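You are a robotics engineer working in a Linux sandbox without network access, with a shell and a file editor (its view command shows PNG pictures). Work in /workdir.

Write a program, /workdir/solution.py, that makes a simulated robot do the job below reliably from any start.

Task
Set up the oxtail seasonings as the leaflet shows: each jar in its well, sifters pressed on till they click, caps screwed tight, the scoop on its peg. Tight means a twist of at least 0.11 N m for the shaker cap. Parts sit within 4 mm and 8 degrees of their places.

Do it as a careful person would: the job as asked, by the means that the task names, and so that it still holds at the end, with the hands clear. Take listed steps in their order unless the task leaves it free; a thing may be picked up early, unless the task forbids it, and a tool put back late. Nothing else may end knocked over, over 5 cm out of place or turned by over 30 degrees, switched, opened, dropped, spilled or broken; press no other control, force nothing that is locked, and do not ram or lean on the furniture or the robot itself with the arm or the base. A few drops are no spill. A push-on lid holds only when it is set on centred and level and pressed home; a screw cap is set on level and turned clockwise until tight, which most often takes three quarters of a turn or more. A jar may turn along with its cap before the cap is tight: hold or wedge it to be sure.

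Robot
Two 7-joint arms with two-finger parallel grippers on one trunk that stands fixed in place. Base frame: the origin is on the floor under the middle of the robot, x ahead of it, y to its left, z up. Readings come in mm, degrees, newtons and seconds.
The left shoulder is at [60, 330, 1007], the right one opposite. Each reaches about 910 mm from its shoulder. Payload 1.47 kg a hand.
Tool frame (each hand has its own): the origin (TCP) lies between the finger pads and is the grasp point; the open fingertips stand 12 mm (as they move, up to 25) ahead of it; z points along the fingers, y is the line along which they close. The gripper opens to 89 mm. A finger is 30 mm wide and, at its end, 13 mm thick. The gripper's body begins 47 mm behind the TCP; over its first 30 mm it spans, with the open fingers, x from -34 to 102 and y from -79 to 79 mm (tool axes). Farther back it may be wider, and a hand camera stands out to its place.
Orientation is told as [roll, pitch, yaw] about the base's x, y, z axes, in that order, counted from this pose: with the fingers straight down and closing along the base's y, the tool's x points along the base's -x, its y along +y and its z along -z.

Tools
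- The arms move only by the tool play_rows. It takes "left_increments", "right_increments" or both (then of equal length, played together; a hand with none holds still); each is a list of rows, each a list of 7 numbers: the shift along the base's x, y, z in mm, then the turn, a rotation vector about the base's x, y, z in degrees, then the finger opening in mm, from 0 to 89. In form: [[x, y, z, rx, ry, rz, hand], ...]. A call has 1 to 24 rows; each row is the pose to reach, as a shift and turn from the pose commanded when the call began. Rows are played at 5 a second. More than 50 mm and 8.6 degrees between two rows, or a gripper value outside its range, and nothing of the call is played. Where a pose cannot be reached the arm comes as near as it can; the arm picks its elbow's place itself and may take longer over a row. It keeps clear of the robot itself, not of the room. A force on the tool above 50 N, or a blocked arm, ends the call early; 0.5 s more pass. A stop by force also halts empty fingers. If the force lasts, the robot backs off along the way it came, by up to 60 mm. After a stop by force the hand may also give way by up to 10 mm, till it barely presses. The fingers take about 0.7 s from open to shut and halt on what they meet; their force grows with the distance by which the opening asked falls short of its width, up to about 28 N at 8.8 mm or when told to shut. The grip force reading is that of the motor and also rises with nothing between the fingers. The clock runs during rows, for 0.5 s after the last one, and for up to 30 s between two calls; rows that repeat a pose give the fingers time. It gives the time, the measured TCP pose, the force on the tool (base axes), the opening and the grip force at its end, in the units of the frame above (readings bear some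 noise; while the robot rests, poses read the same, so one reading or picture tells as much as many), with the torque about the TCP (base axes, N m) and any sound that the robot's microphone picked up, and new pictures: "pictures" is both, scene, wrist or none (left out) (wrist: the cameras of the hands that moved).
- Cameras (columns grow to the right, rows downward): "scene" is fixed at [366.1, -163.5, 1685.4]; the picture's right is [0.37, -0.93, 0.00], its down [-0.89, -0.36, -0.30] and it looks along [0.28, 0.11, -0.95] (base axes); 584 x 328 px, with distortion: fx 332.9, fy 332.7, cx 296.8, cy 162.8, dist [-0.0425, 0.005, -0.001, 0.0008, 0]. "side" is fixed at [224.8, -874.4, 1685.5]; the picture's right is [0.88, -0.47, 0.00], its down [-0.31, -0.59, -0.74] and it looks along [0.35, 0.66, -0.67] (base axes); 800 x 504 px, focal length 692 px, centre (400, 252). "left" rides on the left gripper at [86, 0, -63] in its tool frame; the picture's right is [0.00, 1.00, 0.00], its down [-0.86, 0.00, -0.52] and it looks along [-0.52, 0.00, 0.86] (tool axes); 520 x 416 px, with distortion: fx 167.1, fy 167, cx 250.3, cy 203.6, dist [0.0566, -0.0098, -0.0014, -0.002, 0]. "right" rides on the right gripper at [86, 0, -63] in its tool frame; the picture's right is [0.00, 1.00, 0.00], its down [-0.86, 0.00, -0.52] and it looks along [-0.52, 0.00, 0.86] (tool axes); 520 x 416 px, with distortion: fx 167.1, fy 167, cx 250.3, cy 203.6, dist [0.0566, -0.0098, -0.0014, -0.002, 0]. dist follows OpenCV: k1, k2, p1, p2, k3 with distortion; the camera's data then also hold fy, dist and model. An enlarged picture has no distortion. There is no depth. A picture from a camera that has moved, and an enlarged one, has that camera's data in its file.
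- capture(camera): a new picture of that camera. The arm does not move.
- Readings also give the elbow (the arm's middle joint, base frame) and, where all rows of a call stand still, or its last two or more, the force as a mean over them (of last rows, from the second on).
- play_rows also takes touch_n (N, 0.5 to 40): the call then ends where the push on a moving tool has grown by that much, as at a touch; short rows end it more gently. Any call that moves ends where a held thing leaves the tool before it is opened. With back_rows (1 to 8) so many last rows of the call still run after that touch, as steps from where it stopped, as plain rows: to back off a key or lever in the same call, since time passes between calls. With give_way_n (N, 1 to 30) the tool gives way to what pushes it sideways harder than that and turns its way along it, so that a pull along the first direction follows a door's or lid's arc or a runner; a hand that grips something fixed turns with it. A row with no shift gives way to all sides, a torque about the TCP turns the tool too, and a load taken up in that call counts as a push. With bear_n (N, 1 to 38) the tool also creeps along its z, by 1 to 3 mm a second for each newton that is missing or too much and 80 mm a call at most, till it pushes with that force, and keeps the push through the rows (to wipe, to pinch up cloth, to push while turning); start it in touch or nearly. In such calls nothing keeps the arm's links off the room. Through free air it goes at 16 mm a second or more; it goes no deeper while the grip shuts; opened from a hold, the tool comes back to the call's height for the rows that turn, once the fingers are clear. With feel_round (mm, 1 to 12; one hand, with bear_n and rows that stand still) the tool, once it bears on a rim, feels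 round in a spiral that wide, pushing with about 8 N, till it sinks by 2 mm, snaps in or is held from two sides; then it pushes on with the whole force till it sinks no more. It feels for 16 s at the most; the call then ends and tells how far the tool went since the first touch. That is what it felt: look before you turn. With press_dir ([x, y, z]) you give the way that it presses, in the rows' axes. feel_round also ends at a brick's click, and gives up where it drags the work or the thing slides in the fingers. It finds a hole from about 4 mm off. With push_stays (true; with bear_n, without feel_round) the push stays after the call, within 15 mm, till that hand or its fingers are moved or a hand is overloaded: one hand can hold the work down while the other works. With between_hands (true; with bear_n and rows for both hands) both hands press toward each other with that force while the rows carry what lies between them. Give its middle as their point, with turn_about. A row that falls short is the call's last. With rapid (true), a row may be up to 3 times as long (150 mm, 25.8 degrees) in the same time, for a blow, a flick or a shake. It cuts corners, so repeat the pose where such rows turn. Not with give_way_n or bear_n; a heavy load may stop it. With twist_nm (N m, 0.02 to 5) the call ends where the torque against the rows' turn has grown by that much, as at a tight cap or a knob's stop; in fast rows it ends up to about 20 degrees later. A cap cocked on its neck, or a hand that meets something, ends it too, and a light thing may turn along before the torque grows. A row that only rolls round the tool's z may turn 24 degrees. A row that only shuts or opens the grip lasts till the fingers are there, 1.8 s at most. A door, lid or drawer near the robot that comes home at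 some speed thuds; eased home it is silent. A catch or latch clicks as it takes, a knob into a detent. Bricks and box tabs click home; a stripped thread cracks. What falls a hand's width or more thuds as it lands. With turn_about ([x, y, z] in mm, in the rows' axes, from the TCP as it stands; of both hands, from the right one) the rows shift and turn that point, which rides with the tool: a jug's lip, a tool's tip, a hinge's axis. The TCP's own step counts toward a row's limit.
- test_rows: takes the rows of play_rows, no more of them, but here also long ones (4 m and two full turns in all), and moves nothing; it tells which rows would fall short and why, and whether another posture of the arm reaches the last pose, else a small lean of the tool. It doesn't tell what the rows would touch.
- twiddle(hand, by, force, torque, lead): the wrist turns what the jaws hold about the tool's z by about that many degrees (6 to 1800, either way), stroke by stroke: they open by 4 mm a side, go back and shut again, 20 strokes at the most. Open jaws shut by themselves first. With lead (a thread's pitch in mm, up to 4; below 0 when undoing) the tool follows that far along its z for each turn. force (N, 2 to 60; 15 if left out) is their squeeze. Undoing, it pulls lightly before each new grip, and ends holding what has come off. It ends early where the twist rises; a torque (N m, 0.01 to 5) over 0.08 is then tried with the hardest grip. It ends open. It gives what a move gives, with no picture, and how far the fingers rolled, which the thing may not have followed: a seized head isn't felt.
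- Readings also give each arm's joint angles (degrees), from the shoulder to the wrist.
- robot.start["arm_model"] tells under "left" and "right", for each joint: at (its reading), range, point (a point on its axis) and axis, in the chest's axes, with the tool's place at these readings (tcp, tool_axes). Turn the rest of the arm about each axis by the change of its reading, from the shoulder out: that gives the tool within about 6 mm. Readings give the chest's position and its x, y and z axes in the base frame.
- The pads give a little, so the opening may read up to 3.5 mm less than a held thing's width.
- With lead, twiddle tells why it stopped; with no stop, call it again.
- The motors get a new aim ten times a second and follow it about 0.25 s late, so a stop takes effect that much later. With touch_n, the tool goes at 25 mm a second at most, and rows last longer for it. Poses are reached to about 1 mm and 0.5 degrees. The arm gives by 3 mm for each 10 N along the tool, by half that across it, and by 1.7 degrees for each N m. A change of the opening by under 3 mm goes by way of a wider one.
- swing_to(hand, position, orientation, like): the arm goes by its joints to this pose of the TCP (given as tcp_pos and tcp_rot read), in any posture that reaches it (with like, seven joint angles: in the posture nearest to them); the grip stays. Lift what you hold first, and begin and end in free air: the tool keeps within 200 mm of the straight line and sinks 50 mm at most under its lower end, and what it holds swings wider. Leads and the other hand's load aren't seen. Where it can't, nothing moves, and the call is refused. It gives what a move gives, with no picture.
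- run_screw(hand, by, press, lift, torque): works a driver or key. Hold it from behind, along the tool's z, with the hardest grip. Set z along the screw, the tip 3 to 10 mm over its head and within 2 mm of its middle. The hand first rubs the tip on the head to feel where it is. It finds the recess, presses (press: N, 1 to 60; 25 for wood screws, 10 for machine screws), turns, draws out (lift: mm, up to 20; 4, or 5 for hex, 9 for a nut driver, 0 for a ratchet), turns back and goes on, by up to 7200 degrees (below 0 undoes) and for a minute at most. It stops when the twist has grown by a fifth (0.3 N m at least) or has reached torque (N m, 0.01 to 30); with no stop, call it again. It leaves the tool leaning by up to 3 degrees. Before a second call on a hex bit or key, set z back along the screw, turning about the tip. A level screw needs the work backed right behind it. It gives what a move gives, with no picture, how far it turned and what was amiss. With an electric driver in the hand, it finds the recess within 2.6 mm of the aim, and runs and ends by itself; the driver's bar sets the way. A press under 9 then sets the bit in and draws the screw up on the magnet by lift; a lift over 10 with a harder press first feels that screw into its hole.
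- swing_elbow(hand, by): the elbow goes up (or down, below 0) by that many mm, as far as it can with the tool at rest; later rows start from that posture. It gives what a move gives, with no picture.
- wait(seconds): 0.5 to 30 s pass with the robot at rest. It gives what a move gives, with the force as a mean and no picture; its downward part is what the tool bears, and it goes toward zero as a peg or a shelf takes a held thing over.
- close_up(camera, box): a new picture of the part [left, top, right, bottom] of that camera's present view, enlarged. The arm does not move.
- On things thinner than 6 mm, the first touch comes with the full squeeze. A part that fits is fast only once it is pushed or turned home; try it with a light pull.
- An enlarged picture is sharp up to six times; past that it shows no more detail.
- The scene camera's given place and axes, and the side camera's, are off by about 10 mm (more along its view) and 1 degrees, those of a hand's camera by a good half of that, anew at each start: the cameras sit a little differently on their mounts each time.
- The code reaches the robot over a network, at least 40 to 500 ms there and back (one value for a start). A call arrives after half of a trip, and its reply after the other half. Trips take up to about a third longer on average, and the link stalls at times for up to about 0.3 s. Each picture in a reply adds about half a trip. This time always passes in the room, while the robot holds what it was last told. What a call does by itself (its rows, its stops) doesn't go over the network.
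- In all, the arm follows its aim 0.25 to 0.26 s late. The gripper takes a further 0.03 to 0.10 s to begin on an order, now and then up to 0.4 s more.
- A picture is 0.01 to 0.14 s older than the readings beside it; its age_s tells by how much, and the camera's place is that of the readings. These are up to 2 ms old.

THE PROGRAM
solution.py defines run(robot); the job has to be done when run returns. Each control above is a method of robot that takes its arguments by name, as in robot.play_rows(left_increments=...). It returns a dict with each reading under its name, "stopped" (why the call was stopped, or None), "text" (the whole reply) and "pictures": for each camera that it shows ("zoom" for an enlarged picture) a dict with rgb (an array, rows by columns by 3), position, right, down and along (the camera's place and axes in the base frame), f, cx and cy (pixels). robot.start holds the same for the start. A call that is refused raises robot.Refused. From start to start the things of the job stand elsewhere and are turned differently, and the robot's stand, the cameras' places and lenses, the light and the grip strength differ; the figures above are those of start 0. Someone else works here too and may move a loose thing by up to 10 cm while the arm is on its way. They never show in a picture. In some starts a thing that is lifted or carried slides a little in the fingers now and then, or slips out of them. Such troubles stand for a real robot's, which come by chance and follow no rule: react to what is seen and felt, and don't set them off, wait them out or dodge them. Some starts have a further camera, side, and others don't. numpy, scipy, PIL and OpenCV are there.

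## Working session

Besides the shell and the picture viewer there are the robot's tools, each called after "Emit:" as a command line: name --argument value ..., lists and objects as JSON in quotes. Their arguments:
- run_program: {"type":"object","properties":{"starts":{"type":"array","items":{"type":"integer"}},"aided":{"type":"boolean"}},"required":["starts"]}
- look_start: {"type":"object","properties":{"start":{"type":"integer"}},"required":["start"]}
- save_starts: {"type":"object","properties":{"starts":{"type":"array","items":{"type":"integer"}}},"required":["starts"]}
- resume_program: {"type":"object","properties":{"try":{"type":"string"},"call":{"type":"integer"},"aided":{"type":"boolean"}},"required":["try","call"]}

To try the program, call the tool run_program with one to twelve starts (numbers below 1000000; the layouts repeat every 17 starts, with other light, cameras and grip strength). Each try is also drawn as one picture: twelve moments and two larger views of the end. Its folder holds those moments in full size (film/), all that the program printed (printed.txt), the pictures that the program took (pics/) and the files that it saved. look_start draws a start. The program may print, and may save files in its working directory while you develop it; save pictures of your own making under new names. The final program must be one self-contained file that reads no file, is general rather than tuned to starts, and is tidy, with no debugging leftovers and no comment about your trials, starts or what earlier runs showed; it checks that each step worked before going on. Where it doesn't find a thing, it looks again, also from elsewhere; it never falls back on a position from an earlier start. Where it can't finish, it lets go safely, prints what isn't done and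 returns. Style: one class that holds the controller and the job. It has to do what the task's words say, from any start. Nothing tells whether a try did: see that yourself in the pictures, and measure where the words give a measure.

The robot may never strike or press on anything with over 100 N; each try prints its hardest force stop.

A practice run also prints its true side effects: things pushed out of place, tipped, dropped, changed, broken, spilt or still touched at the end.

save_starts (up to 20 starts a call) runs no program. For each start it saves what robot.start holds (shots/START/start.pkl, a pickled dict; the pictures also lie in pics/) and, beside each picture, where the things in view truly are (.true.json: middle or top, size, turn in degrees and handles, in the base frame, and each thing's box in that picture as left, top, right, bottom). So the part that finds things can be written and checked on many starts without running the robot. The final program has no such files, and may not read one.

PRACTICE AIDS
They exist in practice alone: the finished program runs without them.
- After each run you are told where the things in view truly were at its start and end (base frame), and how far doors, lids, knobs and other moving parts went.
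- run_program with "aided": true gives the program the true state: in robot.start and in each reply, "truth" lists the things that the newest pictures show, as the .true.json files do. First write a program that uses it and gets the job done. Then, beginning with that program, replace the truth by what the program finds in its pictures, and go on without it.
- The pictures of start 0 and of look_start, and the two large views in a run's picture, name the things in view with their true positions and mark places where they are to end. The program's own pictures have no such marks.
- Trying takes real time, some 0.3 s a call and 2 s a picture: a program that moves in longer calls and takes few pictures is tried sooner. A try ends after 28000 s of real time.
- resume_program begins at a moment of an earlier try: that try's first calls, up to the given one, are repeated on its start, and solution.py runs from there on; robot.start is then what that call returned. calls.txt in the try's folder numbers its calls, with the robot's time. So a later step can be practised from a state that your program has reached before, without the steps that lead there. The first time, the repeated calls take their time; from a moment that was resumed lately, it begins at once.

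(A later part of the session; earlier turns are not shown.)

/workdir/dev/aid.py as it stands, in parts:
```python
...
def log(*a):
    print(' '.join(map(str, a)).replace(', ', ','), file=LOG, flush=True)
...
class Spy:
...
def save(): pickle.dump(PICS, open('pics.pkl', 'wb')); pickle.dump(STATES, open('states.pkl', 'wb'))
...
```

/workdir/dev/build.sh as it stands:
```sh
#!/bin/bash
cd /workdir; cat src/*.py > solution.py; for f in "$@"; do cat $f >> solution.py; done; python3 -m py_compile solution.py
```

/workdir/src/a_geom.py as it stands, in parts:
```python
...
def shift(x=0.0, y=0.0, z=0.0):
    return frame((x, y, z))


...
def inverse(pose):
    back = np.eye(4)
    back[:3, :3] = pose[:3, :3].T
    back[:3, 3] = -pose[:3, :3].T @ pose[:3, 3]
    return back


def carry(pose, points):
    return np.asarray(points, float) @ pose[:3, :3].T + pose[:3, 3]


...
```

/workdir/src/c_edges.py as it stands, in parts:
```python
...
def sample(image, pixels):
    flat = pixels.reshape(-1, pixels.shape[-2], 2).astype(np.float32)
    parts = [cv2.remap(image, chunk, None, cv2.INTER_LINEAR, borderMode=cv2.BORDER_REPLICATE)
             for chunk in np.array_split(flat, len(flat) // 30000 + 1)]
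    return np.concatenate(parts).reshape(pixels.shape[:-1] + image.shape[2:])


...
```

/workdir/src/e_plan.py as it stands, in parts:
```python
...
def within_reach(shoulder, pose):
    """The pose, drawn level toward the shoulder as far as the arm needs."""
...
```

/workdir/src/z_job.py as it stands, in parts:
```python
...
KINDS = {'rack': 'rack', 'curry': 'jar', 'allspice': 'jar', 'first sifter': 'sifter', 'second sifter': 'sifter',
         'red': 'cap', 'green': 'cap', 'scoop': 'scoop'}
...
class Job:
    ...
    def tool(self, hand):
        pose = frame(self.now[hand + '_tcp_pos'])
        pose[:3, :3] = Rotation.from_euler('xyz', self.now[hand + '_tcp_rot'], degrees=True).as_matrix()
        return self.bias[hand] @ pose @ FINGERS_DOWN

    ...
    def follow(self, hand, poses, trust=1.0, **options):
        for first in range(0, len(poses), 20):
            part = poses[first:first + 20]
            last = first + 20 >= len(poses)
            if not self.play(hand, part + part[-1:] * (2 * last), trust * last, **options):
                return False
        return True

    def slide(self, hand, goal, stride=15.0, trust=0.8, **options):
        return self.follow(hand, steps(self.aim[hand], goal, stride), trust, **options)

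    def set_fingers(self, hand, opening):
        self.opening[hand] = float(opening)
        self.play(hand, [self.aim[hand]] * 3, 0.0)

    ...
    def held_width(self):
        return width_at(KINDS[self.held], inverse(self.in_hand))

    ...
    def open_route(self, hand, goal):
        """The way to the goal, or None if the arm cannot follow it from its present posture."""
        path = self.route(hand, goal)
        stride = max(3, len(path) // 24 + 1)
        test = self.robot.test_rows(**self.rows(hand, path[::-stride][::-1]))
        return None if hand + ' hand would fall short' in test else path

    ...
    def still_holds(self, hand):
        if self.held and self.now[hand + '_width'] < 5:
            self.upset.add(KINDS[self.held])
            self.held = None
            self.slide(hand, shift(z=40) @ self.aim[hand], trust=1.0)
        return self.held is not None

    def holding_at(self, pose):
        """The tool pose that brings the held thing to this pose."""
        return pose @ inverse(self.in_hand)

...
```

```bash
cd /workdir && cat src/c_edges.py src/d_detect.py; cat dev/aid.py dev/drop.py
```

```text
# ---------------------------------------------------------------- fitting wire models to pictures

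def project(view, points):
    """Pixels of points given in the frame that view['pose'] (the camera's pose) is told in."""
    local = (points - view['pose'][:3, 3]) @ view['pose'][:3, :3]
    return local[..., :2] / np.maximum(local[..., 2:], 1e-3) * view['f'] + view['centre']


def sample(image, pixels):
    flat = pixels.reshape(-1, pixels.shape[-2], 2).astype(np.float32)
    parts = [cv2.remap(image, chunk, None, cv2.INTER_LINEAR, borderMode=cv2.BORDER_REPLICATE)
             for chunk in np.array_split(flat, len(flat) // 30000 + 1)]
    return np.concatenate(parts).reshape(pixels.shape[:-1] + image.shape[2:])


def in_picture(view, pixels, margin=3.0):
    size = np.array(view['rgb'].shape[1::-1])
    return np.all((pixels > margin) & (pixels < size - 1 - margin), axis=-1)


def hidden(eye, points, pose, boxes):
    """Which points are behind one of the boxes, rows of (low corner, high corner) in the given pose."""
    back = inverse(pose)
    eye, ray = carry(back, eye), carry(back, points) - carry(back, eye)
    ray = np.where(np.abs(ray) < 1e-9, 1e-9, ray)
    mask = np.zeros(points.shape[:-1], bool)
    for low, high in boxes:
        a, b = (low - eye) / ray, (high - eye) / ray
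        enter, leave = np.minimum(a, b).max(-1), np.maximum(a, b).min(-1)
        mask |= (enter < leave) & (enter < 1) & (leave > 0)
    return mask


def visible_edges(view, model, pose):
    """Points and directions, in the model's frame, of the edges that the camera can see."""
    eye = carry(inverse(pose), view['pose'][:3, 3])
    edges = model['edges']
    for (x, y), radius, low, high in model.get('tubes', ()):
        away = np.hypot(eye[0] - x, eye[1] - y)
        if away > 1.5 * radius:
            for side in (-1, 1):
                angle = np.arctan2(eye[1] - y, eye[0] - x) + side * np.arccos(radius / away)
                foot = np.array([x + radius * np.cos(angle), y + radius * np.sin(angle), 0])
                edges = np.concatenate([edges, line(foot + low * Z, foot + high * Z, unit(eye - foot), step=2.5)])
    sight = unit(eye - edges[:, 0])
    facing = np.maximum((sight * edges[:, 2]).sum(1), (sight * edges[:, 3]).sum(1)) > 0.12
    points = carry(pose, edges[:, 0])
    keep = facing & in_picture(view, project(view, points))
    for place, boxes in [(pose, model.get('solids', ()))] + view['screens']:
        keep &= ~hidden(view['pose'][:3, 3], points, place, boxes)
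    return edges[keep, 0], edges[keep, 1]


def pixels_per_mm(view, point):
    return view['f'][0] / max((point - view['pose'][:3, 3]) @ view['pose'][:3, 2], 1.0)


def edge_scores(view, model, poses, blur):
    """How well each of some nearby poses lays the model's edges on the picture's, from 0 to 1."""
    middle = poses[len(poses) // 2]
    points, along = visible_edges(view, model, middle)
    if len(points) < 12:
        return np.zeros(len(poses))
    pick = np.linspace(0, len(points) - 1, min(len(points), 160)).astype(int)
    points, along = points[pick], along[pick]
    sigma = max(0.8, blur * pixels_per_mm(view, middle[:3, 3]))
    key = round(np.log2(sigma) * 3)
    if key not in view['fields']:
        smooth = cv2.GaussianBlur(view['tone'], (0, 0), sigma)
        gx, gy = (cv2.Sobel(smooth, cv2.CV_32F, *order) * (sigma / 8) for order in ((1, 0), (0, 1)))
        view['fields'][key] = np.dstack([(gx * gx).sum(2), (gx * gy).sum(2), (gy * gy).sum(2)])
    placed = np.einsum('kij,nj->kni', poses[:, :3, :3], points) + poses[:, None, :3, 3]
    pixels = project(view, placed)
    tx, ty = unit(project(view, carry(middle, points + along)) - project(view, carry(middle, points))).T
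    xx, xy, yy = np.moveaxis(sample(view['fields'][key], pixels), -1, 0)
    across = np.sqrt(np.maximum(xx * ty * ty - 2 * xy * tx * ty + yy * tx * tx, 0))
    lengthwise = np.sqrt(np.maximum(xx + yy - across ** 2, 0))
    strength = np.maximum(across - lengthwise, 0)
    return (strength / (strength + 0.05) * in_picture(view, pixels)).mean(1)


def match_edges(view, model, pose, reach):
    """For each visible edge point, the picture's edge within reach (mm) across it."""
    points, along = visible_edges(view, model, pose)
    if len(points) == 0:
        return points, np.zeros((0, 2)), np.zeros(0), 0
    pixels = project(view, carry(pose, points))
    tangent = unit(project(view, carry(pose, points + along)) - pixels)
    normal = tangent[:, ::-1] * (-1, 1)
    span = max(2.0, reach * pixels_per_mm(view, carry(pose, points.mean(0))))
    steps = np.arange(-np.ceil(span) - 1.5, np.ceil(span) + 1.6, 0.5)
    grid = (pixels[:, None, None] + steps[:, None, None] * normal[:, None, None]
            + np.arange(-2.0, 2.1)[:, None] * tangent[:, None, None])
    profile = sample(view['smooth'], grid).mean(2)
    slope = np.linalg.norm(profile[:, 2:] - profile[:, :-2], axis=2) / (profile.mean((1, 2))[:, None] + 30)
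    offsets = steps[2:-2]
    before, here, after = slope[:, :-2], slope[:, 1:-1], slope[:, 2:]
    peaks = (here >= before) & (here > after) & (here > 0.025)
    merit = peaks * np.sqrt(here) * np.exp(-(offsets / span) ** 2)
    best, rows = merit.argmax(1), np.arange(len(points))
    a, b, c = before[rows, best], here[rows, best], after[rows, best]
    found = merit[rows, best] > 0
    offset = offsets[best] + 0.25 * (c - a) / np.maximum(2 * b - a - c, 1e-9)
    level = (pixels * normal).sum(1) + offset
    return points[found], normal[found], level[found], len(points)


def refine(model, arrange, start, spread, reaches=(3.0, 2.0, 1.2, 0.8, 0.8)):
    """Fits parameters to edges. arrange(parameters) lists (view, model's pose) pairs; spread is the prior.

    Returns the parameters and, for each view, the share of the visible edge points that were met.
    """
    start, spread = np.asarray(start, float), np.asarray(spread, float)
    values = start

    def misses(trial):
        return [((project(view, carry(pose, points)) * normal).sum(1) - level) / noise
                for (view, pose), (points, normal, level, _), noise in zip(arrange(trial), matches, noises)]

    for reach in reaches:
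        matches = [match_edges(view, model, pose, reach) for view, pose in arrange(values)]
        noises = [max(0.5, 0.25 * reach * pixels_per_mm(view, pose[:3, 3])) for view, pose in arrange(values)]
        values = least_squares(
            lambda trial: np.concatenate([np.sign(m) * np.sqrt(np.log1p(m * m)) for m in misses(trial)]
                                         + [(trial - start) / spread]),
            values, x_scale=spread, max_nfev=12).x
    return values, [float((np.abs(m) < 2).sum() / max(match[3], 12)) for m, match in zip(misses(values), matches)]


def tones(rgb):
    """Log brightness, log red over green and log green over blue."""
    red, green, blue = np.moveaxis(np.log(rgb + 20), -1, 0)
    return np.stack([(red + green + blue) / 3, red - green, green - blue], -1)


def camera_pose(picture):
    pose = frame(picture['position'])
    axes = np.column_stack([picture['right'], picture['down'], picture['along']])
    pose[:3, :3] = Rotation.from_matrix(axes).as_matrix()
    return pose


def lens_matrix(picture):
    return np.array([[picture['f'], 0, picture['cx'] - 0.5],
                     [0, picture.get('fy', picture['f']), picture['cy'] - 0.5], [0, 0, 1]])


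def picture_part(picture, centre, radius):
    """The box of a picture that shows a ball, given in the camera's axes."""
    rim = centre + radius * np.array([X, -X, Y, -Y])
    rim[:, :2] = np.clip(rim[:, :2] / np.maximum(rim[:, 2:], 1.0), -1.5, 1.5)
    rim[:, 2] = 1.0
    pixels = cv2.projectPoints(rim, np.zeros(3), np.zeros(3), lens_matrix(picture),
                               np.array(picture.get('dist', np.zeros(5)), float))[0][:, 0]
    size = np.array(picture['rgb'].shape[1::-1])
    low = np.clip(pixels.min(0), 0, size - 40)
    return [int(v) for v in (*low, *np.clip(pixels.max(0), low + 40, size))]


def make_view(picture, pose, screens=(), gains=1.0):
    """A picture without distortion, ready for fitting. Screens are (pose, boxes) that stand in its way."""
    rgb, lens = picture['rgb'].astype(np.float32) * gains, lens_matrix(picture)
    if picture.get('dist') is not None:
        maps = cv2.initUndistortRectifyMap(lens, np.array(picture['dist'], float), None, lens, rgb.shape[1::-1],
                                           cv2.CV_32FC1)
        rgb = cv2.remap(rgb, *maps, cv2.INTER_LINEAR, borderMode=cv2.BORDER_REPLICATE)
    smooth = cv2.GaussianBlur(rgb, (0, 0), 0.7)
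    return dict(rgb=rgb, smooth=smooth, tone=tones(smooth) * np.float32([1, 2, 1.4]), fields={},
                screens=list(screens), pose=pose, f=lens.diagonal()[:2], centre=lens[:2, 2])


def search(view, model, seeds, offsets, blur, keep=3):
    """The best few of the seed poses, each shifted by whichever of the offsets suits it, and unlike one another."""
    found = []
    for seed in seeds:
        poses = np.repeat(seed[None], len(offsets), 0)
        poses[:, :3, 3] += offsets
        scores = edge_scores(view, model, poses, blur)
        for _ in range(keep):
            best = scores.argmax()
            found.append((scores[best], poses[best]))
            scores = np.where(np.linalg.norm(offsets - offsets[best], axis=1) < 3 * blur, 0, scores)
    kept = []
    for _, pose in sorted(found, key=lambda item: -item[0]):
        if len(kept) < keep and all(np.linalg.norm(pose[:3, 3] - other[:3, 3]) > 3 * blur
                                    or np.linalg.norm(turn_between(pose, other)) > 12 for other in kept):
            kept.append(pose)
    return kept


def grid(step, *halves):
    """Offsets along x, y and z, centred on zero."""
    return np.array(list(itertools.product(*[np.arange(-(half // step), half // step + 0.5) * step
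                                             for half in halves])))


def nudged(pose, change):
    """The pose, shifted by the first three numbers and turned about its own origin by the rest, in the base frame."""
    return frame(pose[:3, 3] + change[:3], change[3:]) @ frame(-pose[:3, 3]) @ pose


def polish(views, model, poses, spread, reaches=(3.0, 2.0, 1.2, 0.8, 0.8)):
    """Refines each pose within spread (shifts and turns); gives the poses, each with its share of edges."""
    results = []
    for pose in poses:
        values, shares = refine(model, lambda v: [(view, nudged(pose, v)) for view in views], np.zeros(6), spread,
                                reaches)
        results.append((nudged(pose, values), np.mean(shares)))
    return sorted(results, key=lambda result: -result[1])


def turned_over(kind, pose):
    return pose @ shift(z=2 * MIDDLE[kind]) @ frame(rotvec=180 * X)


def best_borne_out(views, model, fits):
    """Of fits that show different edges, the one that meets the most and misses the fewest."""
    return max(fits, key=lambda fit: (fit[1] - 0.6) * sum(len(visible_edges(view, model, fit[0])[0]) for view in views))


def fit_standing(view, kind, guess, reach, swing, lift=1e-3, either_way=False):
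    """Pose of a thing within reach (mm) and swing (degrees about the upright) of a guess, and its share of edges."""
    model = MODELS[kind]
    turn_step = {'jar': 7.5, 'scoop': 2.0, 'rack': 1.5}.get(kind)
    swing = min(swing, (model['period'] or 0) / 2)
    yaws = grid(turn_step, swing)[:, 0] if turn_step else [0]
    step = max(1.2, reach / 22)
    seeds = search(view, model, [nudged(guess, (0, 0, 0, 0, 0, yaw)) for yaw in yaws], grid(step, reach, reach, 0),
                   0.75 * step)
    limits = (4, 4, lift, 1e-3, 1e-3, 6 if turn_step else 1e-3), (2.0, 1.2, 0.8, 0.8)
    fits = polish([view], model, seeds, *limits)[:1]
    if either_way:
        fits += polish([view], model, [turned_over(kind, fits[0][0])], *limits)
    return best_borne_out([view], model, fits)


def fit_fallen(views, kind, middles):
    """Pose of a thing that lies any way up with its middle near one of these points, and its share of edges."""
    model, seeds = MODELS[kind], []
    yaw_step, tips = ATTITUDES[kind]
    for tip in tips:
        for yaw in np.arange(0, model['period'] or 1 if tip % 180 == 0 else 360, yaw_step):
            poses = np.repeat([frame(rotvec=yaw * Z) @ frame(rotvec=tip * X) @ shift(z=-MIDDLE[kind])], len(middles), 0)
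            poses[:, :3, 3] += middles
            scores = sum(edge_scores(dict(view, screens=[]), model, poses, 2.3) for view in views)
            seeds.append((scores.max(), poses[scores.argmax()]))
    seeds = [pose for _, pose in sorted(seeds, key=lambda seed: -seed[0])[:6]]
    seeds += [turned_over(kind, pose) for pose in seeds[:3]]
    pose, share = best_borne_out(views, model, polish(views, model, seeds, (5, 5, 5, 10, 10, 10)))
    lean = np.degrees(np.cross(pose[:3, 2], Z * np.sign(pose[2, 2])))
    if np.linalg.norm(lean) < (1.5 if kind == 'scoop' else 5):
        pose = nudged(pose @ shift(z=MIDDLE[kind]), (0, 0, 0, *lean)) @ shift(z=-MIDDLE[kind])
    return pose, share


# ---------------------------------------------------------------- spotting things on the table by their colour

CELL = 3.0
MAP_X, MAP_Y = np.arange(450.0, 1000.0, CELL), np.arange(-600.0, 600.0, CELL)


def disc(low, high):
    return lambda x, y: (np.hypot(x, y) >= low) & (np.hypot(x, y) < high)


def near_scoop(low, high):
    def mask(x, y):
        gap = np.minimum(np.hypot(x - np.clip(x, -35, 62), y) - 7.5, np.hypot(x - BOWL_X, y) - 18)
        return (gap >= low) & (gap < high)
    return mask


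def rack_top(x, y):
    return (np.abs(y) < 76) & (x > -54) & (x < -18) | (np.abs(y) < 12) & (x > 0) & (x < 56)


def near_rack(x, y):
    gap = np.maximum(np.abs(x) - 61, np.abs(y) - 82)
    return (gap > 4) & (gap < 26)


# For each look: its tones less those of the table's wood, their spread, the height at which to look for it,
# its inside, its surroundings and the turns to try.
LOOKS = {
    'rack': ((0.27, -0.07, 0.05), (0.14, 0.035, 0.045), 14, rack_top, near_rack, range(-40, 41, 5)),
    'curry': ((0.07, 0.07, 0.5), (0.22, 0.08, 0.16), 75, disc(0, 15), disc(45, 60), [0]),
    'allspice': ((-0.56, 0.0, -0.1), (0.18, 0.08, 0.06), 70, disc(0, 17), disc(45, 60), [0]),
    'sifter': ((0.49, -0.22, -0.24), (0.18, 0.06, 0.06), 8, disc(0, 16), disc(24, 36), [0]),
    'red': ((-0.08, 0.62, -0.28), (0.25, 0.28, 0.1), 20, disc(0, 19), disc(31, 42), [0]),
    'green': ((-0.14, -0.62, 0.04), (0.25, 0.18, 0.1), 20, disc(0, 19), disc(31, 42), [0]),
    'scoop': ((-0.7, -0.22, -0.26), (0.4, 0.08, 0.07), 11, near_scoop(-20, -2), near_scoop(6, 16), range(0, 360, 8)),
}
WOOD_SPREAD = (0.22, 0.04, 0.055)
PLATE_COLOUR = (1.23, 1.0, 0.69)


def map_points(height):
    return np.stack(np.meshgrid(MAP_X, MAP_Y, [height], indexing='ij'), -1)[:, :, 0]


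def table_map(view, height):
    """The picture's tones on a level plane, less those of the wood, and where the camera sees that plane."""
    points = map_points(height)
    pixels = project(view, points)
    seen = in_picture(view, pixels, 1.0)
    for place, boxes in view['screens']:
        seen &= ~hidden(view['pose'][:3, 3], points, place, boxes)
    tone = tones(sample(view['rgb'], pixels))
    middle = seen & (np.abs(points[..., 0] - 690) < 170) & (np.abs(points[..., 1]) < 350)
    wood = np.median(tone[middle], axis=0) if middle.any() else np.zeros(3)
    return np.where(seen[..., None], tone - wood, 0).astype(np.float32), seen


def likeness(tone, middle, spread):
    return np.exp(-0.5 * (((tone - middle) / spread) ** 2).sum(-1)).astype(np.float32)


def mean_within(field, shape, yaw, half=120.0):
    """At each cell, the field's mean over a shape that lies there."""
    x, y = np.meshgrid(*[np.arange(-half, half + 1, CELL)] * 2, indexing='ij')
    cos, sin = np.cos(np.radians(yaw)), np.sin(np.radians(yaw))
    kernel = shape(x * cos + y * sin, y * cos - x * sin).astype(np.float32)
    return cv2.filter2D(field, -1, kernel / kernel.sum())


def spot(view, look, table, barred, count=4):
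    """Likely poses of a thing, the best first. barred(points) tells where it cannot be."""
    middle, spread, height, inside, outside, yaws = LOOKS[look]
    tone, seen = table_map(view, table + height)
    own, wood = likeness(tone, middle, spread), likeness(tone, 0, WOOD_SPREAD)
    if look != 'rack':
        wood = np.maximum(wood, likeness(tone, *LOOKS['rack'][:2]))
    own, wood = seen * own / (own + wood + 0.05), wood / (own + wood + 0.01)
    scores = np.array([mean_within(own, inside, yaw) * mean_within(wood, outside, yaw) for yaw in yaws])
    points = map_points(table + height)
    best = np.where(barred(points), 0, scores.max(0))
    poses = []
    while len(poses) < count and best.max() > 0.1:
        i, j = np.unravel_index(best.argmax(), best.shape)
        poses.append(upright((MAP_X[i], MAP_Y[j], table), yaws[scores[:, i, j].argmax()]))
        best[np.linalg.norm(points - points[i, j], axis=-1) < 36] = 0
    return poses


def clutter_gaps(view, table, known):
    """For each cell, the distance to the nearest place that is neither bare wood nor one of the known obstacles."""
    tone, seen = table_map(view, table + 10)
    odd = (np.abs(tone[..., 1]) > 0.12) | (np.abs(tone[..., 2]) > 0.14) | ~seen
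    for pose, lumps in known:
        odd &= ~hidden(view['pose'][:3, 3], map_points(table), pose, bounds(lumps, 6.0))
    odd = cv2.morphologyEx(odd.astype(np.uint8), cv2.MORPH_OPEN, np.ones((5, 5), np.uint8))
    return cv2.distanceTransform(1 - odd, cv2.DIST_L2, 5) * CELL


def at_cells(field, points):
    return field[np.clip(np.searchsorted(MAP_X, points[:, 0]), 0, len(MAP_X) - 1),
                 np.clip(np.searchsorted(MAP_Y, points[:, 1]), 0, len(MAP_Y) - 1)]


def colour_gains(views, rack):
    """Factors for red, green and blue that give the rack's plate its own colour in these views."""
    points = carry(rack, grid(6.0, 16, 70, 0) + (-34, 0, PLATE_TOP))
    seen = np.median(np.concatenate([sample(view['smooth'], project(view, points)) for view in views]), axis=0)
    return np.float32(PLATE_COLOUR) * seen[1] / seen


# For each look: a circle on its top (centre, radius) and the limits of its two colour tones there.
HUES = {
    'curry': ((0, 0, 92.3), 9, (0.05, 0.48), (0.7, 3)), 'allspice': ((0, 0, 92.3), 9, (0.06, -0.08), (0.6, 0.45)),
    'red': ((0, 0, 23), 15, (0.33, -0.3), (3, 0.4)), 'green': ((0, 0, 23), 15, (-3, -0.2), (-0.1, 0.8)),
    'sifter': ((0, 0, 9), 15, (-0.2, -0.2), (0.2, 0.25)), 'scoop': ((35, 0, 12), 5, (-0.2, -0.2), (0.2, 0.2)),
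}


def has_hue(view, look, pose):
    centre, radius, low, high = HUES[look]
    pixels = project(view, carry(pose, ring(np.array(centre), radius, 24)[:, 0]))
    hue = np.median(tones(sample(view['smooth'], pixels)), axis=0)[1:]
    return bool(np.all((hue > low) & (hue < high)))


def find_leaflet(view, table):
    """Pose of the middle of the leaflet's foot, x pointing behind it; None if no such white board shows."""
    tone, _ = table_map(view, table)
    white = np.clip(tone @ np.float32((0.3, -1, -1)), 0, 0.5) * (tone[..., 1] > -0.6)

    def strip(side, yaw):
        mean, square = (mean_within(power, lambda x, y: (np.abs(y) < 210) & (np.abs(x - 6.5 * side) < 6.4), yaw, 222.0)
                        for power in (white, white ** 2))
        return side * mean - 0.5 * np.sqrt(np.maximum(square - mean ** 2, 0))

    yaws = np.arange(-24, 25, 1.5)
    scores = np.array([strip(1, yaw) + strip(-1, yaw) for yaw in yaws])
    scores[:, MAP_X < 760] = 0
    turn, i, j = np.unravel_index(scores.argmax(), scores.shape)
    return upright((MAP_X[i], MAP_Y[j], table), yaws[turn]) if scores.max() > 0.1 else None


import copy, pickle, time, traceback
STATES = {}
LOG = open('log.txt', 'w')
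PICS = []
def log(*a):
    print(' '.join(map(str, a)).replace(', ', ','), file=LOG, flush=True)
def r1(v): return (np.round(np.asarray(v, float), 1) + 0.0).tolist()
TRUE = {'square curry jar': 'jar', 'square allspice jar': 'jar', 'sifter': 'sifter', 'shaker cap': 'cap', 'measuring scoop': 'scoop'}
MID = {'jar': 50.3, 'sifter': 4.4, 'cap': 11.4, 'scoop': 9}
def off(truth, name, pose):
    """estimate minus truth"""
    if pose is None or not truth: return ''
    k = KINDS[name]; c = carry(pose, MID[k] * Z)
    T = [t for t in truth if TRUE.get(t['name']) == k]
    if not T: return 'no truth'
    t = min(T, key=lambda t: np.linalg.norm(c - t['centre']))
    return f"off{r1(c - t['centre'])} yaw{wrap(heading(pose[:3,0]) - t['yaw'], MODELS[k]['period'] or 1e-3):.0f} tilt{tilt_of(pose):.0f}/{t['tilt']}"
class Spy:
    def __init__(self, robot): self.r = robot; self.start = robot.start; self.Refused = robot.Refused; self.truth = robot.start.get('truth'); self.n = 0
    def __getattr__(self, k):
        def call(**a):
            try: out = getattr(self.r, k)(**a)
            except self.Refused as e: log('  ! REFUSED', k, e); raise
            if k == 'swing_to': log('  ! swing', a['hand'], out[a['hand'] + '_joint angles'], out['stopped'])
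            if k == 'test_rows' and 'every row is in reach' not in out: log('  ! test', out['text'][:200].split('\n')[0])
            self.truth = out.get('truth'); self.n += 1; return out
        return call
def save(): pickle.dump(PICS, open('pics.pkl', 'wb')); pickle.dump(STATES, open('states.pkl', 'wb'))
def resumed(robot, number, state=None):
    spy = Spy(robot); now = robot.start
    spy.start = pickle.load(open(f'/workdir/shots/{number}/start.pkl', 'rb'))
    job = Aid(spy); job.now = now; job.aim = {h: job.tool(h) for h in SIDES}
    job.__dict__.update(state or {})
    return job
def true_of(truth, name, near):
    return min((t for t in truth if TRUE.get(t['name']) == KINDS[name]), key=lambda t: np.linalg.norm(near - np.array(t['centre'])))
_fit, _polish = fit_standing, polish
LAST = {}
def polish(*a, **k):
    out = _polish(*a, **k); LAST['pose'], LAST['share'] = out[0]; return out
_fallen = fit_fallen
def fit_fallen(views, kind, middles):
    pose, share = _fallen(views, kind, middles)
    PICS[-1].update(fit=pose, name={'jar': 'curry', 'cap': 'red'}.get(kind, kind))
    log(f'  p{len(PICS) - 1} fallen', kind, f'{share:.2f}', r1(carry(pose, MIDDLE[kind] * Z)), f'tilt {tilt_of(pose):.0f}', off(PICS[-1]['truth'], PICS[-1]['name'].replace('sifter', 'first sifter'), pose))
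    return pose, share
def short(v):
    if isinstance(v, np.ndarray) and v.shape == (4, 4): return str(np.round(v[:3, 3]).astype(int).tolist())
    if isinstance(v, (str, int, float, bool, np.bool_, type(None))): return str(v)
    return '.'
def traced(name):
    def method(self, *a, **k):
        log(f'>{name}', *map(short, a), f"@{getattr(self.robot, 'n', 0)}")
        STATES[(name, getattr(self.robot, 'n', 0))] = copy.deepcopy(({k: v for k, v in self.__dict__.items() if k not in ('robot', 'now', 'lenses')}, a))
        out = getattr(super(Aid, self), name)(*a, **k)
        if (isinstance(out, (bool, np.bool_)) and not out) or name in ('calibrate_hand', 'screw_tight'): log(f'<{name}', short(out))
        return out
    return method
class Aid(Job):
    def play(self, hand, poses, trust=1.0, **options):
        ok = super().play(hand, poses, trust, **options)
        n = self.now; t = self.tool(hand); goal = poses[-1]
        err = np.r_[t[:3,3]-goal[:3,3], np.linalg.norm(turn_between(goal,t))]
        flag = not ok or n.get('heard') or options.keys() - {'touch_n'} or np.linalg.norm(err) > 6 or np.linalg.norm(n[hand + '_force']) > 4.5
        log('  !' if flag else '  .', f"{n['time']:.0f}s #{self.robot.n} {hand[0]} n{len(poses)} {options or ''} at{r1(t[:3,3])} a{np.round(tool_angles(t)).astype(int).tolist()} e{r1(err)} F{r1(n.get(hand+'_mean force', n[hand+'_force']))} T{n[hand+'_torque']} w{n[hand+'_width']} j{np.round(n[hand+'_joint angles'][:3]).astype(int).tolist()}",
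            (n['stopped'] or '').split('): ')[-1][:40], *[f'{k[-12:]}={v}' for k, v in n.items() if k not in self.robot.start and k not in ('stopped', 'text') and 'allow a turn' not in k and 'mean force' not in k and 'stopped' not in k and k != 'truth'])
        return ok
    def look(self, camera, centre=None, radius=0.0):
        v = super().look(camera, centre, radius)
        PICS.append(dict(camera=camera, things=dict(self.things), held=self.held, in_hand=self.in_hand, truth=self.robot.truth, time=self.now['time'], radius=radius,
                         pic=dict(rgb=v['rgb'].clip(0, 255).astype(np.uint8)), **{k: v[k] for k in v if k in ('pose', 'f', 'centre', 'tool', 'screens')}))
        return v
    def examine(self, camera, name, guess, *a):
        pose = super().examine(camera, name, guess, *a)
        PICS[-1].update(name=name, guess=guess, args=a, fit=LAST['pose'], share=LAST['share'], ok=pose is not None)
        log(f'  p{len(PICS) - 1} examine', camera, name, f"{LAST['share']:.2f}", 'moved', r1((LAST['pose'] - guess)[:3, 3]), off(self.robot.truth, name, LAST['pose']), '' if pose is not None else 'REJECTED')
        return pose
    def meetings(self, giver):
        out = super().meetings(giver)
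        log('  meetings', len(out), [(r1((p @ inverse(self.in_hand))[:3, 2]), r1((p @ g)[:3, 2]), round(twist(self.shoulder[giver], p @ inverse(self.in_hand))), round(twist(self.shoulder[OTHER[giver]], p @ g))) for p, g in out[:1]])
        return out
    def measure_held(self, hand):
        before = self.in_hand
        out = super().measure_held(hand); d = self.debug; tool = PICS[-1]['tool']
        PICS[-1].update(name=self.held, fit=tool @ self.in_hand, guess=tool @ before)
        log(f'  p{len(PICS) - 1} held', out, f'{d[0]:.2f}', r1(d[2][:3, 3]), f'free {d[1]:.2f}', r1(d[3][:3, 3]), f'{tilt_of(d[3]):.0f}', 'prior', off(self.robot.truth, self.held, tool @ before), 'now', off(self.robot.truth, self.held, tool @ self.in_hand))
        return out
    def take(self, name, hand, grip, source):
        log('>take', name, hand, np.round(tool_angles(source @ grip)).tolist(), r1(grip[:3, 3]), f'@{self.robot.n}')
        out = super().take(name, hand, grip, source)
        if not out: log('<take False')
        return out
    def calibrate_hand(self, hand):
        out = super().calibrate_hand(hand); c = self.correction[hand]
        log('calibrated', hand, r1(c[:3, 3]), np.round(turn_between(np.eye(4), c), 2).tolist(), None if out is None else (r1(out[:3, 3]), round(heading(out[:3, 0]), 2)))
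        return out
for _n in ('hand_over', 'inspect', 'grasp', 'put', 'put_aside', 'survey', 'screw_tight', 'confirm', 'feel_in', 'seat', 'set_down', 'press_on', 'hover', 'seat_cap', 'seat_jar', 'seat_sifter', 'seat_scoop'): setattr(Aid, _n, traced(_n))
def run(robot):
    try: Aid(Spy(robot)).run()
    finally: save()


import random
class Drop(Aid):
    def where(self, name, others):
        T = [t for t in self.robot.truth if TRUE.get(t['name']) == KINDS[name]
             and all(np.linalg.norm(np.array(t['centre']) - carry(p, MID[KINDS[k]] * Z)) > 8 for k, p in others.items() if KINDS[k] == KINDS[name])]
        return T[0] if T else None
    def drop(self, name, jar):
        _, plan = self.plan(name, self.places(name, jar), *self.cargo(jar))
        if plan is None: return False
        hand, grip, source, place = plan
        if not self.take(name, hand, grip, source): return True
        kind = KINDS[name]
        goal = within_reach(self.shoulder[hand], self.holding_at(shift(z=ENTRY[kind] + 26) @ place))
        path = self.open_route(hand, goal)
        if path is None: return False
        high = [k for k, p in enumerate(path) if (p @ self.in_hand)[2, 3] > self.table + 50]
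        k = random.choice(high); first = max(0, k - 4)
        if first and not self.follow(hand, path[:first]): return self.still_holds(hand) and False
        part = (path + path[-1:] * 4)[first:k + 3]
        rows = self.rows(hand, part)
        for i, row in enumerate(rows[hand + '_increments']):
            if first + i >= k - 1: row[6] = self.held_width() + 14
        at = (path[k] @ self.in_hand)[:3, 3]
        self.opening[hand] = self.held_width() + 14
        self.now = self.robot.play_rows(**rows); self.aim[hand] = self.tool(hand); self.held = None
        self.slide(hand, shift(z=40) @ self.aim[hand], trust=1.0)
        self.park(*SIDES); self.look('scene'); t = self.where(name, self.things)
        rack = self.things['rack']
        log('DROP', name, 'from', np.round(carry(inverse(rack), at)).tolist(), 'to', t and (np.round(carry(inverse(rack), t['centre'])).tolist(), t['yaw'], t['tilt']))
        if t is None: return False
        c = np.array(t['centre'], float)
        if t['tilt'] < 3 and abs(c[2] - self.table - MID[kind]) < 2:
            self.things[name] = upright((*c[:2], self.table), t['yaw']); return True
        PICS[-1].update(fallen=name, true=t)
        if c[2] > 730:
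            self.look('scene', c, 90); PICS[-1].update(fallen=name, true=t)
            hand = 'left' if c[1] > 0 else 'right'; self.opening[hand] = OPEN
            self.things[name] = upright((*c[:2], c[2] - MID[kind]), t['yaw'])
            for turn, pitch in ((70, 0), (160, -10), (250, 0)):
                self.travel(hand, self.lookout(hand, c, turn, pitch, 150))
                self.look(hand, c, 95 if kind in ('jar', 'scoop') else 60); PICS[-1].update(fallen=name, true=t)
        return False
    def work(self):
        self.get_bearings(); self.survey()
        for jar in self.clear_the_way(): self.put(jar)
        for name, jar in (('first sifter', 'curry'), ('second sifter', 'allspice'), ('red', 'curry'), ('green', 'allspice'), ('scoop', None)):
            for _ in range(3):
                if name not in self.things or not self.drop(name, jar): break
                if self.held: self.set_down('left' if self.now['left_width'] < 50 and self.opening['left'] == 0 else 'right')
def run(robot):
    try: Drop(Spy(robot)).run()
    finally: save()
```

```bash
cd /workdir && cat > dev/drop2.py <<'EOF'


import random
class Drop(Aid):
    """Practice only: opens the fingers once per chosen thing on its way, then lets the real program recover."""
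    chosen = None
    def hover(self, hand, place, height):
        if self.chosen is None:
            random.seed(int(abs(self.things['rack'][1, 3]) * 1000) + SEED)
            self.chosen = set(random.sample(POOL, COUNT))
            log('CHOSEN', self.chosen)
        key = KINDS[self.held]
        if key in self.chosen and height > 8 and (key != 'jar' or True):
            self.chosen.discard(key)
            goal = within_reach(self.shoulder[hand], self.holding_at(shift(z=height + 22) @ place))
            path = self.open_route(hand, goal)
            high = [k for k, p in enumerate(path or []) if (p @ self.in_hand)[2, 3] > self.table + HIGH]
            if high:
                k = random.choice(high); first = max(0, k - 4)
                if first and not self.follow(hand, path[:first]): return self.still_holds(hand) and False
                rows = self.rows(hand, (path + path[-1:] * 4)[first:k + 3])
                for i, row in enumerate(rows[hand + '_increments']):
                    if first + i >= k - 1: row[6] = self.held_width() + 14
                self.now = self.robot.play_rows(**rows); self.aim[hand] = self.tool(hand)
                log('DROP', self.held, 'from', np.round(carry(inverse(self.things['rack']), (path[k] @ self.in_hand)[:3, 3])).tolist())
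                self.opening[hand] = self.held_width() + 14
                self.slide(hand, shift(z=30) @ self.aim[hand], trust=1.0)
                self.set_fingers(hand, 0)
                return self.still_holds(hand) and False
        return super().hover(hand, place, height)
SEED, POOL, COUNT, HIGH = 0, ['sifter', 'cap', 'scoop'], 2, 50
def run(robot):
    try: Drop(Spy(robot)).run()
    finally: save()
EOF
dev/build.sh dev/aid.py && cat dev/sum.py dev/l.sh
```

```text
"""sum.py RUN [starts]: one line per try, and its unusual events"""
import glob,re,sys
for d in sorted(glob.glob(f'/workdir/runs/{sys.argv[1]}_start*'),key=lambda d:int(d.split('start')[-1])):
    n=d.split('start')[-1]
    if sys.argv[2:] and n not in sys.argv[2:]: continue
    L=open(d+'/log.txt').read().split('\n'); print('==',n,open(d+'/printed.txt').read().strip()[-150:])
    cur='';out=[]
    for l in L:
        m=re.match(r'>(put|screw_tight|put_aside) (.*) @(\d+)',l)
        if m: cur=f'{m[2]}@{m[3]}'
        ev=None
        if l.startswith('<') and 'True' not in l: ev=l
        elif l.startswith(('>survey','>put_aside','>set_down','>feel_in')) and cur: ev=' '.join(l.split()[:1])
        elif l.startswith('>put_aside'): ev=l
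        elif 'REJECTED' in l: ev=' '.join(l.split()[i] for i in (0,2,3))+' '+re.search(r' (\d\.\d\d) ',l)[1]+' REJ'
        elif 'left the tool' in l: ev='LEFT '+l.split()[2]
        elif 'REFUSED' in l or '! test' in l or 'the arm can' in l: ev=l.strip()[:20]+'..'+l[l.find('(row'):][:70]
        elif '! swing' in l: ev='swing'
        elif ' held ' in l and 'free' in l:
            m=re.search(r'held (\w+) (\S+) .* free (\S+) (\S+) (\d+)',l)
            if m[1]=='False' or float(m[3])>float(m[2])+0.1: ev=f'{l.split()[0]} held {m[2]}/{m[3]} {m[4]} {m[5]}'
        elif 'heard=' in l and 'heard=snap' not in l: ev='HEARD '+l[l.find('heard='):][:30]
        if ev: out.append((cur,ev))
    last=None;s=''
    for c,e in out:
        s+=(f'\n  [{c}] ' if c!=last else '; ')+e; last=c
    print('\n'.join(x[:420] for x in s[1:].split('\n')))
#!/bin/bash
# l.sh RUN START FROM_CALL LINES : compact log from a call on
f=$(ls -d /workdir/runs/$1_start$2 | tail -1)
sed -n "/[#@]$3\b/,\$p" $f/log.txt | head -$4 | sed -E "s/ j\[[^]]*\]//; s/ T\[[^]]*\]//; s/the force on the tool changed by as much/TOUCH/; s/\{'touch_n': ([0-9]+)\}/t\1/; s/\{'bear_n': ([0-9]+)[^}]*\}/bear\1/; s/\.0\b//g" | cut -c1-210
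```

Emit:
run_program --starts '[101,104,112,113]'

```text
start 101: the program ran to its end; ended at 660 s after 291 calls; force stops 0; side effects: none; picture: runs/029_start101/film.png
truly, at the start (base frame, mm): square curry jar middle [707.0, 247.0, 790.0], turned 66.0 degrees; square allspice jar middle [779.0, 141.0, 790.0], turned -66.0 degrees; measuring scoop middle [600.0, 112.0, 749.0], turned -130.0 degrees; sifter middle [790.0, -194.0, 744.0], turned -144.0 degrees; shaker cap middle [683.0, -270.0, 751.0], turned -173.0 degrees; sifter middle [559.0, -223.0, 744.0], turned -125.0 degrees; shaker cap middle [571.0, -135.0, 751.0], turned -114.0 degrees
truly, at the end (base frame, mm): square curry jar middle [721.0, 4.0, 798.0], turned 179.0 degrees; square allspice jar middle [721.0, -84.0, 798.0], turned -1.0 degrees; measuring scoop middle [654.0, -41.0, 757.0], turned -90.0 degrees; sifter middle [721.0, 4.0, 847.0], turned -131.0 degrees; shaker cap middle [721.0, 4.0, 843.0], turned 81.0 degrees; sifter middle [721.0, -84.0, 847.0], turned -21.0 degrees; shaker cap middle [721.0, -84.0, 843.0], turned 170.0 degrees; large curried oxtail piece middle [587.0, -524.0, 761.0], turned 131.0 degrees; small curried oxtail piece middle [583.0, -598.0, 761.0], turned -70.0 degrees; pepper sauce pot middle [595.0, 590.0, 756.0], turned -90.0 degrees; large curried oxtail piece middle [587.0, -675.0, 761.0], turned 64.0 degrees
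All steps are done.

start 104: the program ran to its end; ended at 653 s after 287 calls; force stops 0; side effects: none; picture: runs/029_start104/film.png
truly, at the start (base frame, mm): square curry jar middle [638.0, 242.0, 790.0], turned -121.0 degrees; square allspice jar middle [728.0, 268.0, 790.0], turned -13.0 degrees; measuring scoop middle [570.0, 51.0, 749.0], turned -86.0 degrees; sifter middle [859.0, -173.0, 744.0], turned -180.0 degrees; shaker cap middle [697.0, -313.0, 751.0], turned 64.0 degrees; sifter middle [605.0, -255.0, 744.0], turned -84.0 degrees; shaker cap middle [571.0, -115.0, 751.0], turned 92.0 degrees; pepper sauce pot middle [595.0, 690.0, 756.0], turned -90.0 degrees; large curried oxtail piece middle [586.0, -424.0, 761.0], turned 131.0 degrees; large curried oxtail piece middle [654.0, -425.0, 761.0], turned -70.0 degrees; small curried oxtail piece middle [583.0, -498.0, 761.0], turned -70.0 degrees
truly, at the end (base frame, mm): square curry jar middle [721.0, 104.0, 798.0], turned -92.0 degrees; square allspice jar middle [721.0, 16.0, 798.0], turned 89.0 degrees; measuring scoop middle [654.0, 60.0, 757.0], turned -90.0 degrees; sifter middle [721.0, 16.0, 847.0], turned 179.0 degrees; shaker cap middle [721.0, 104.0, 843.0], turned -10.0 degrees; sifter middle [721.0, 104.0, 847.0], turned 49.0 degrees; shaker cap middle [721.0, 16.0, 843.0], turned 16.0 degrees; small curried oxtail piece middle [583.0, -498.0, 761.0], turned -70.0 degrees; large curried oxtail piece middle [587.0, -575.0, 761.0], turned 64.0 degrees; large curried oxtail piece middle [586.0, -424.0, 761.0], turned 131.0 degrees; butcher tray middle [620.0, -500.0, 747.0], turned -90.0 degrees; large curried oxtail piece middle [654.0, -500.0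, 761.0], turned -3.0 degrees; pepper sauce pot middle [595.0, 690.0, 756.0], turned -90.0 degrees
All steps are done.

start 112: the program ran to its end; ended at 655 s after 286 calls; force stops 0; side effects: none; picture: runs/029_start112/film.png
truly, at the start (base frame, mm): square curry jar middle [764.0, 206.0, 790.0], turned 66.0 degrees; square allspice jar middle [828.0, 284.0, 790.0], turned 168.0 degrees; measuring scoop middle [676.0, 277.0, 749.0], turned 98.0 degrees; sifter middle [562.0, 139.0, 744.0], turned 30.0 degrees; shaker cap middle [624.0, -184.0, 751.0], turned -175.0 degrees; sifter middle [672.0, -286.0, 744.0], turned 25.0 degrees; shaker cap middle [555.0, -49.0, 751.0], turned -159.0 degrees; large curried oxtail piece middle [587.0, -575.0, 761.0], turned 64.0 degrees; small curried oxtail piece middle [583.0, -498.0, 761.0], turned -70.0 degrees; small curried oxtail piece middle [654.0, -576.0, 761.0], turned -3.0 degrees; butcher tray middle [620.0, -500.0, 747.0], turned -90.0 degrees; large curried oxtail piece middle [654.0, -500.0, 761.0], turned -3.0 degrees; large curried oxtail piece middle [586.0, -424.0, 761.0], turned 131.0 degrees; large curried oxtail piece middle [654.0, -425.0, 761.0], turned -70.0 degrees; scotch bonnet pepper middle [825.0, -727.0, 756.0], turned -40.0 degrees; marinating rack middle [799.0, -500.0, 761.0], turned -90.0 degrees
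truly, at the end (base frame, mm): square curry jar middle [721.0, 104.0, 798.0], turned 89.0 degrees; square allspice jar middle [721.0, 17.0, 798.0], turned 89.0 degrees; measuring scoop middle [653.0, 59.0, 757.0], turned -90.0 degrees; sifter middle [721.0, 104.0, 847.0], turned 150.0 degrees; shaker cap middle [721.0, 104.0, 843.0], turned 49.0 degrees; sifter middle [721.0, 17.0, 847.0], turned 125.0 degrees; shaker cap middle [721.0, 17.0, 843.0], turned 124.0 degrees; small curried oxtail piece middle [583.0, -498.0, 761.0], turned -70.0 degrees; large curried oxtail piece middle [586.0, -424.0, 761.0], turned 131.0 degrees; large curried oxtail piece middle [587.0, -575.0, 761.0], turned 64.0 degrees; butcher tray middle [620.0, -500.0, 747.0], turned -90.0 degrees; pepper sauce pot middle [595.0, 690.0, 756.0], turned -90.0 degrees
All steps are done.

start 113: the program ran to its end; ended at 713 s after 367 calls; force stops 0; side effects: none; picture: runs/029_start113/film.png
truly, at the start (base frame, mm): square curry jar middle [726.0, 312.0, 790.0], turned 46.0 degrees; square allspice jar middle [555.0, 43.0, 790.0], turned -177.0 degrees; measuring scoop middle [596.0, -67.0, 749.0], turned -22.0 degrees; sifter middle [818.0, -169.0, 744.0], turned 58.0 degrees; shaker cap middle [744.0, -114.0, 751.0], turned -66.0 degrees; sifter middle [654.0, -227.0, 744.0], turned 57.0 degrees; shaker cap middle [630.0, 220.0, 751.0], turned -77.0 degrees; large curried oxtail piece middle [587.0, -575.0, 761.0], turned 64.0 degrees; small curried oxtail piece middle [583.0, -498.0, 761.0], turned -70.0 degrees; large curried oxtail piece middle [586.0, -424.0, 761.0], turned 131.0 degrees; butcher tray middle [620.0, -500.0, 747.0], turned -90.0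 degrees; small curried oxtail piece middle [654.0, -576.0, 761.0], turned -3.0 degrees; large curried oxtail piece middle [654.0, -500.0, 761.0], turned -3.0 degrees
truly, at the end (base frame, mm): square curry jar middle [721.0, 104.0, 798.0], turned 88.0 degrees; square allspice jar middle [721.0, 16.0, 798.0], turned -92.0 degrees; measuring scoop middle [653.0, 59.0, 757.0], turned -89.0 degrees; sifter middle [721.0, 16.0, 847.0], turned 41.0 degrees; shaker cap middle [721.0, 104.0, 843.0], turned 142.0 degrees; sifter middle [721.0, 104.0, 847.0], turned 175.0 degrees; shaker cap middle [721.0, 16.0, 843.0], turned 173.0 degrees; small curried oxtail piece middle [583.0, -498.0, 761.0], turned -70.0 degrees; large curried oxtail piece middle [587.0, -575.0, 761.0], turned 64.0 degrees; large curried oxtail piece middle [586.0, -424.0, 761.0], turned 131.0 degrees; butcher tray middle [620.0, -500.0, 747.0], turned -90.0 degrees; large curried oxtail piece middle [654.0, -500.0, 761.0], turned -3.0 degrees
All steps are done.
```

```bash
cd /workdir && python3 dev/sum.py 029 | sed 's/swing; //g; s/; swing//g' | grep -v "\] swing$"; dev/build.sh dev/aid.py dev/drop2.py
```

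```text
== 101 All steps are done.
  [curry@53] >feel_in
  [allspice@75] p26 held 0.51/0.74 [-0.5,0.7,-1.2] 3
  [red curry@139] p37 right red 0.07 REJ; <take False; >survey
== 104 All steps are done.
  [second sifter allspice@121] >feel_in
== 112 All steps are done.
  [second sifter curry@94] >feel_in
  [first sifter allspice@116] >feel_in
  [scoop@256] p48 held 0.72/0.93 [2.2,1.3,1.7] 1
== 113 All steps are done.
  [curry@54] p22 held 0.47/0.75 [0.4,0.3,-15.3] 2; >feel_in; <seat_jar False; p23 held 0.63/0.93 [-0.9,-0.1,-8.7] 4; >feel_in
  [allspice@85] >feel_in
  [green allspice@210] p44 held 0.38/0.67 [4.2,0.3,5.6] 31; <seat_cap False; <seat_cap False; p46 held 0.50/0.67 [6.3,-0.3,2.3] 14; <hover False; <hover False; p48 held 0.58/0.71 [-7.7,-0.2,5.6] 26; <seat_cap False; <seat_cap False; >set_down; <confirm False; <seat False
  [scoop@344] p61 held 0.63/0.95 [-1.7,0.9,1.7] 1
```

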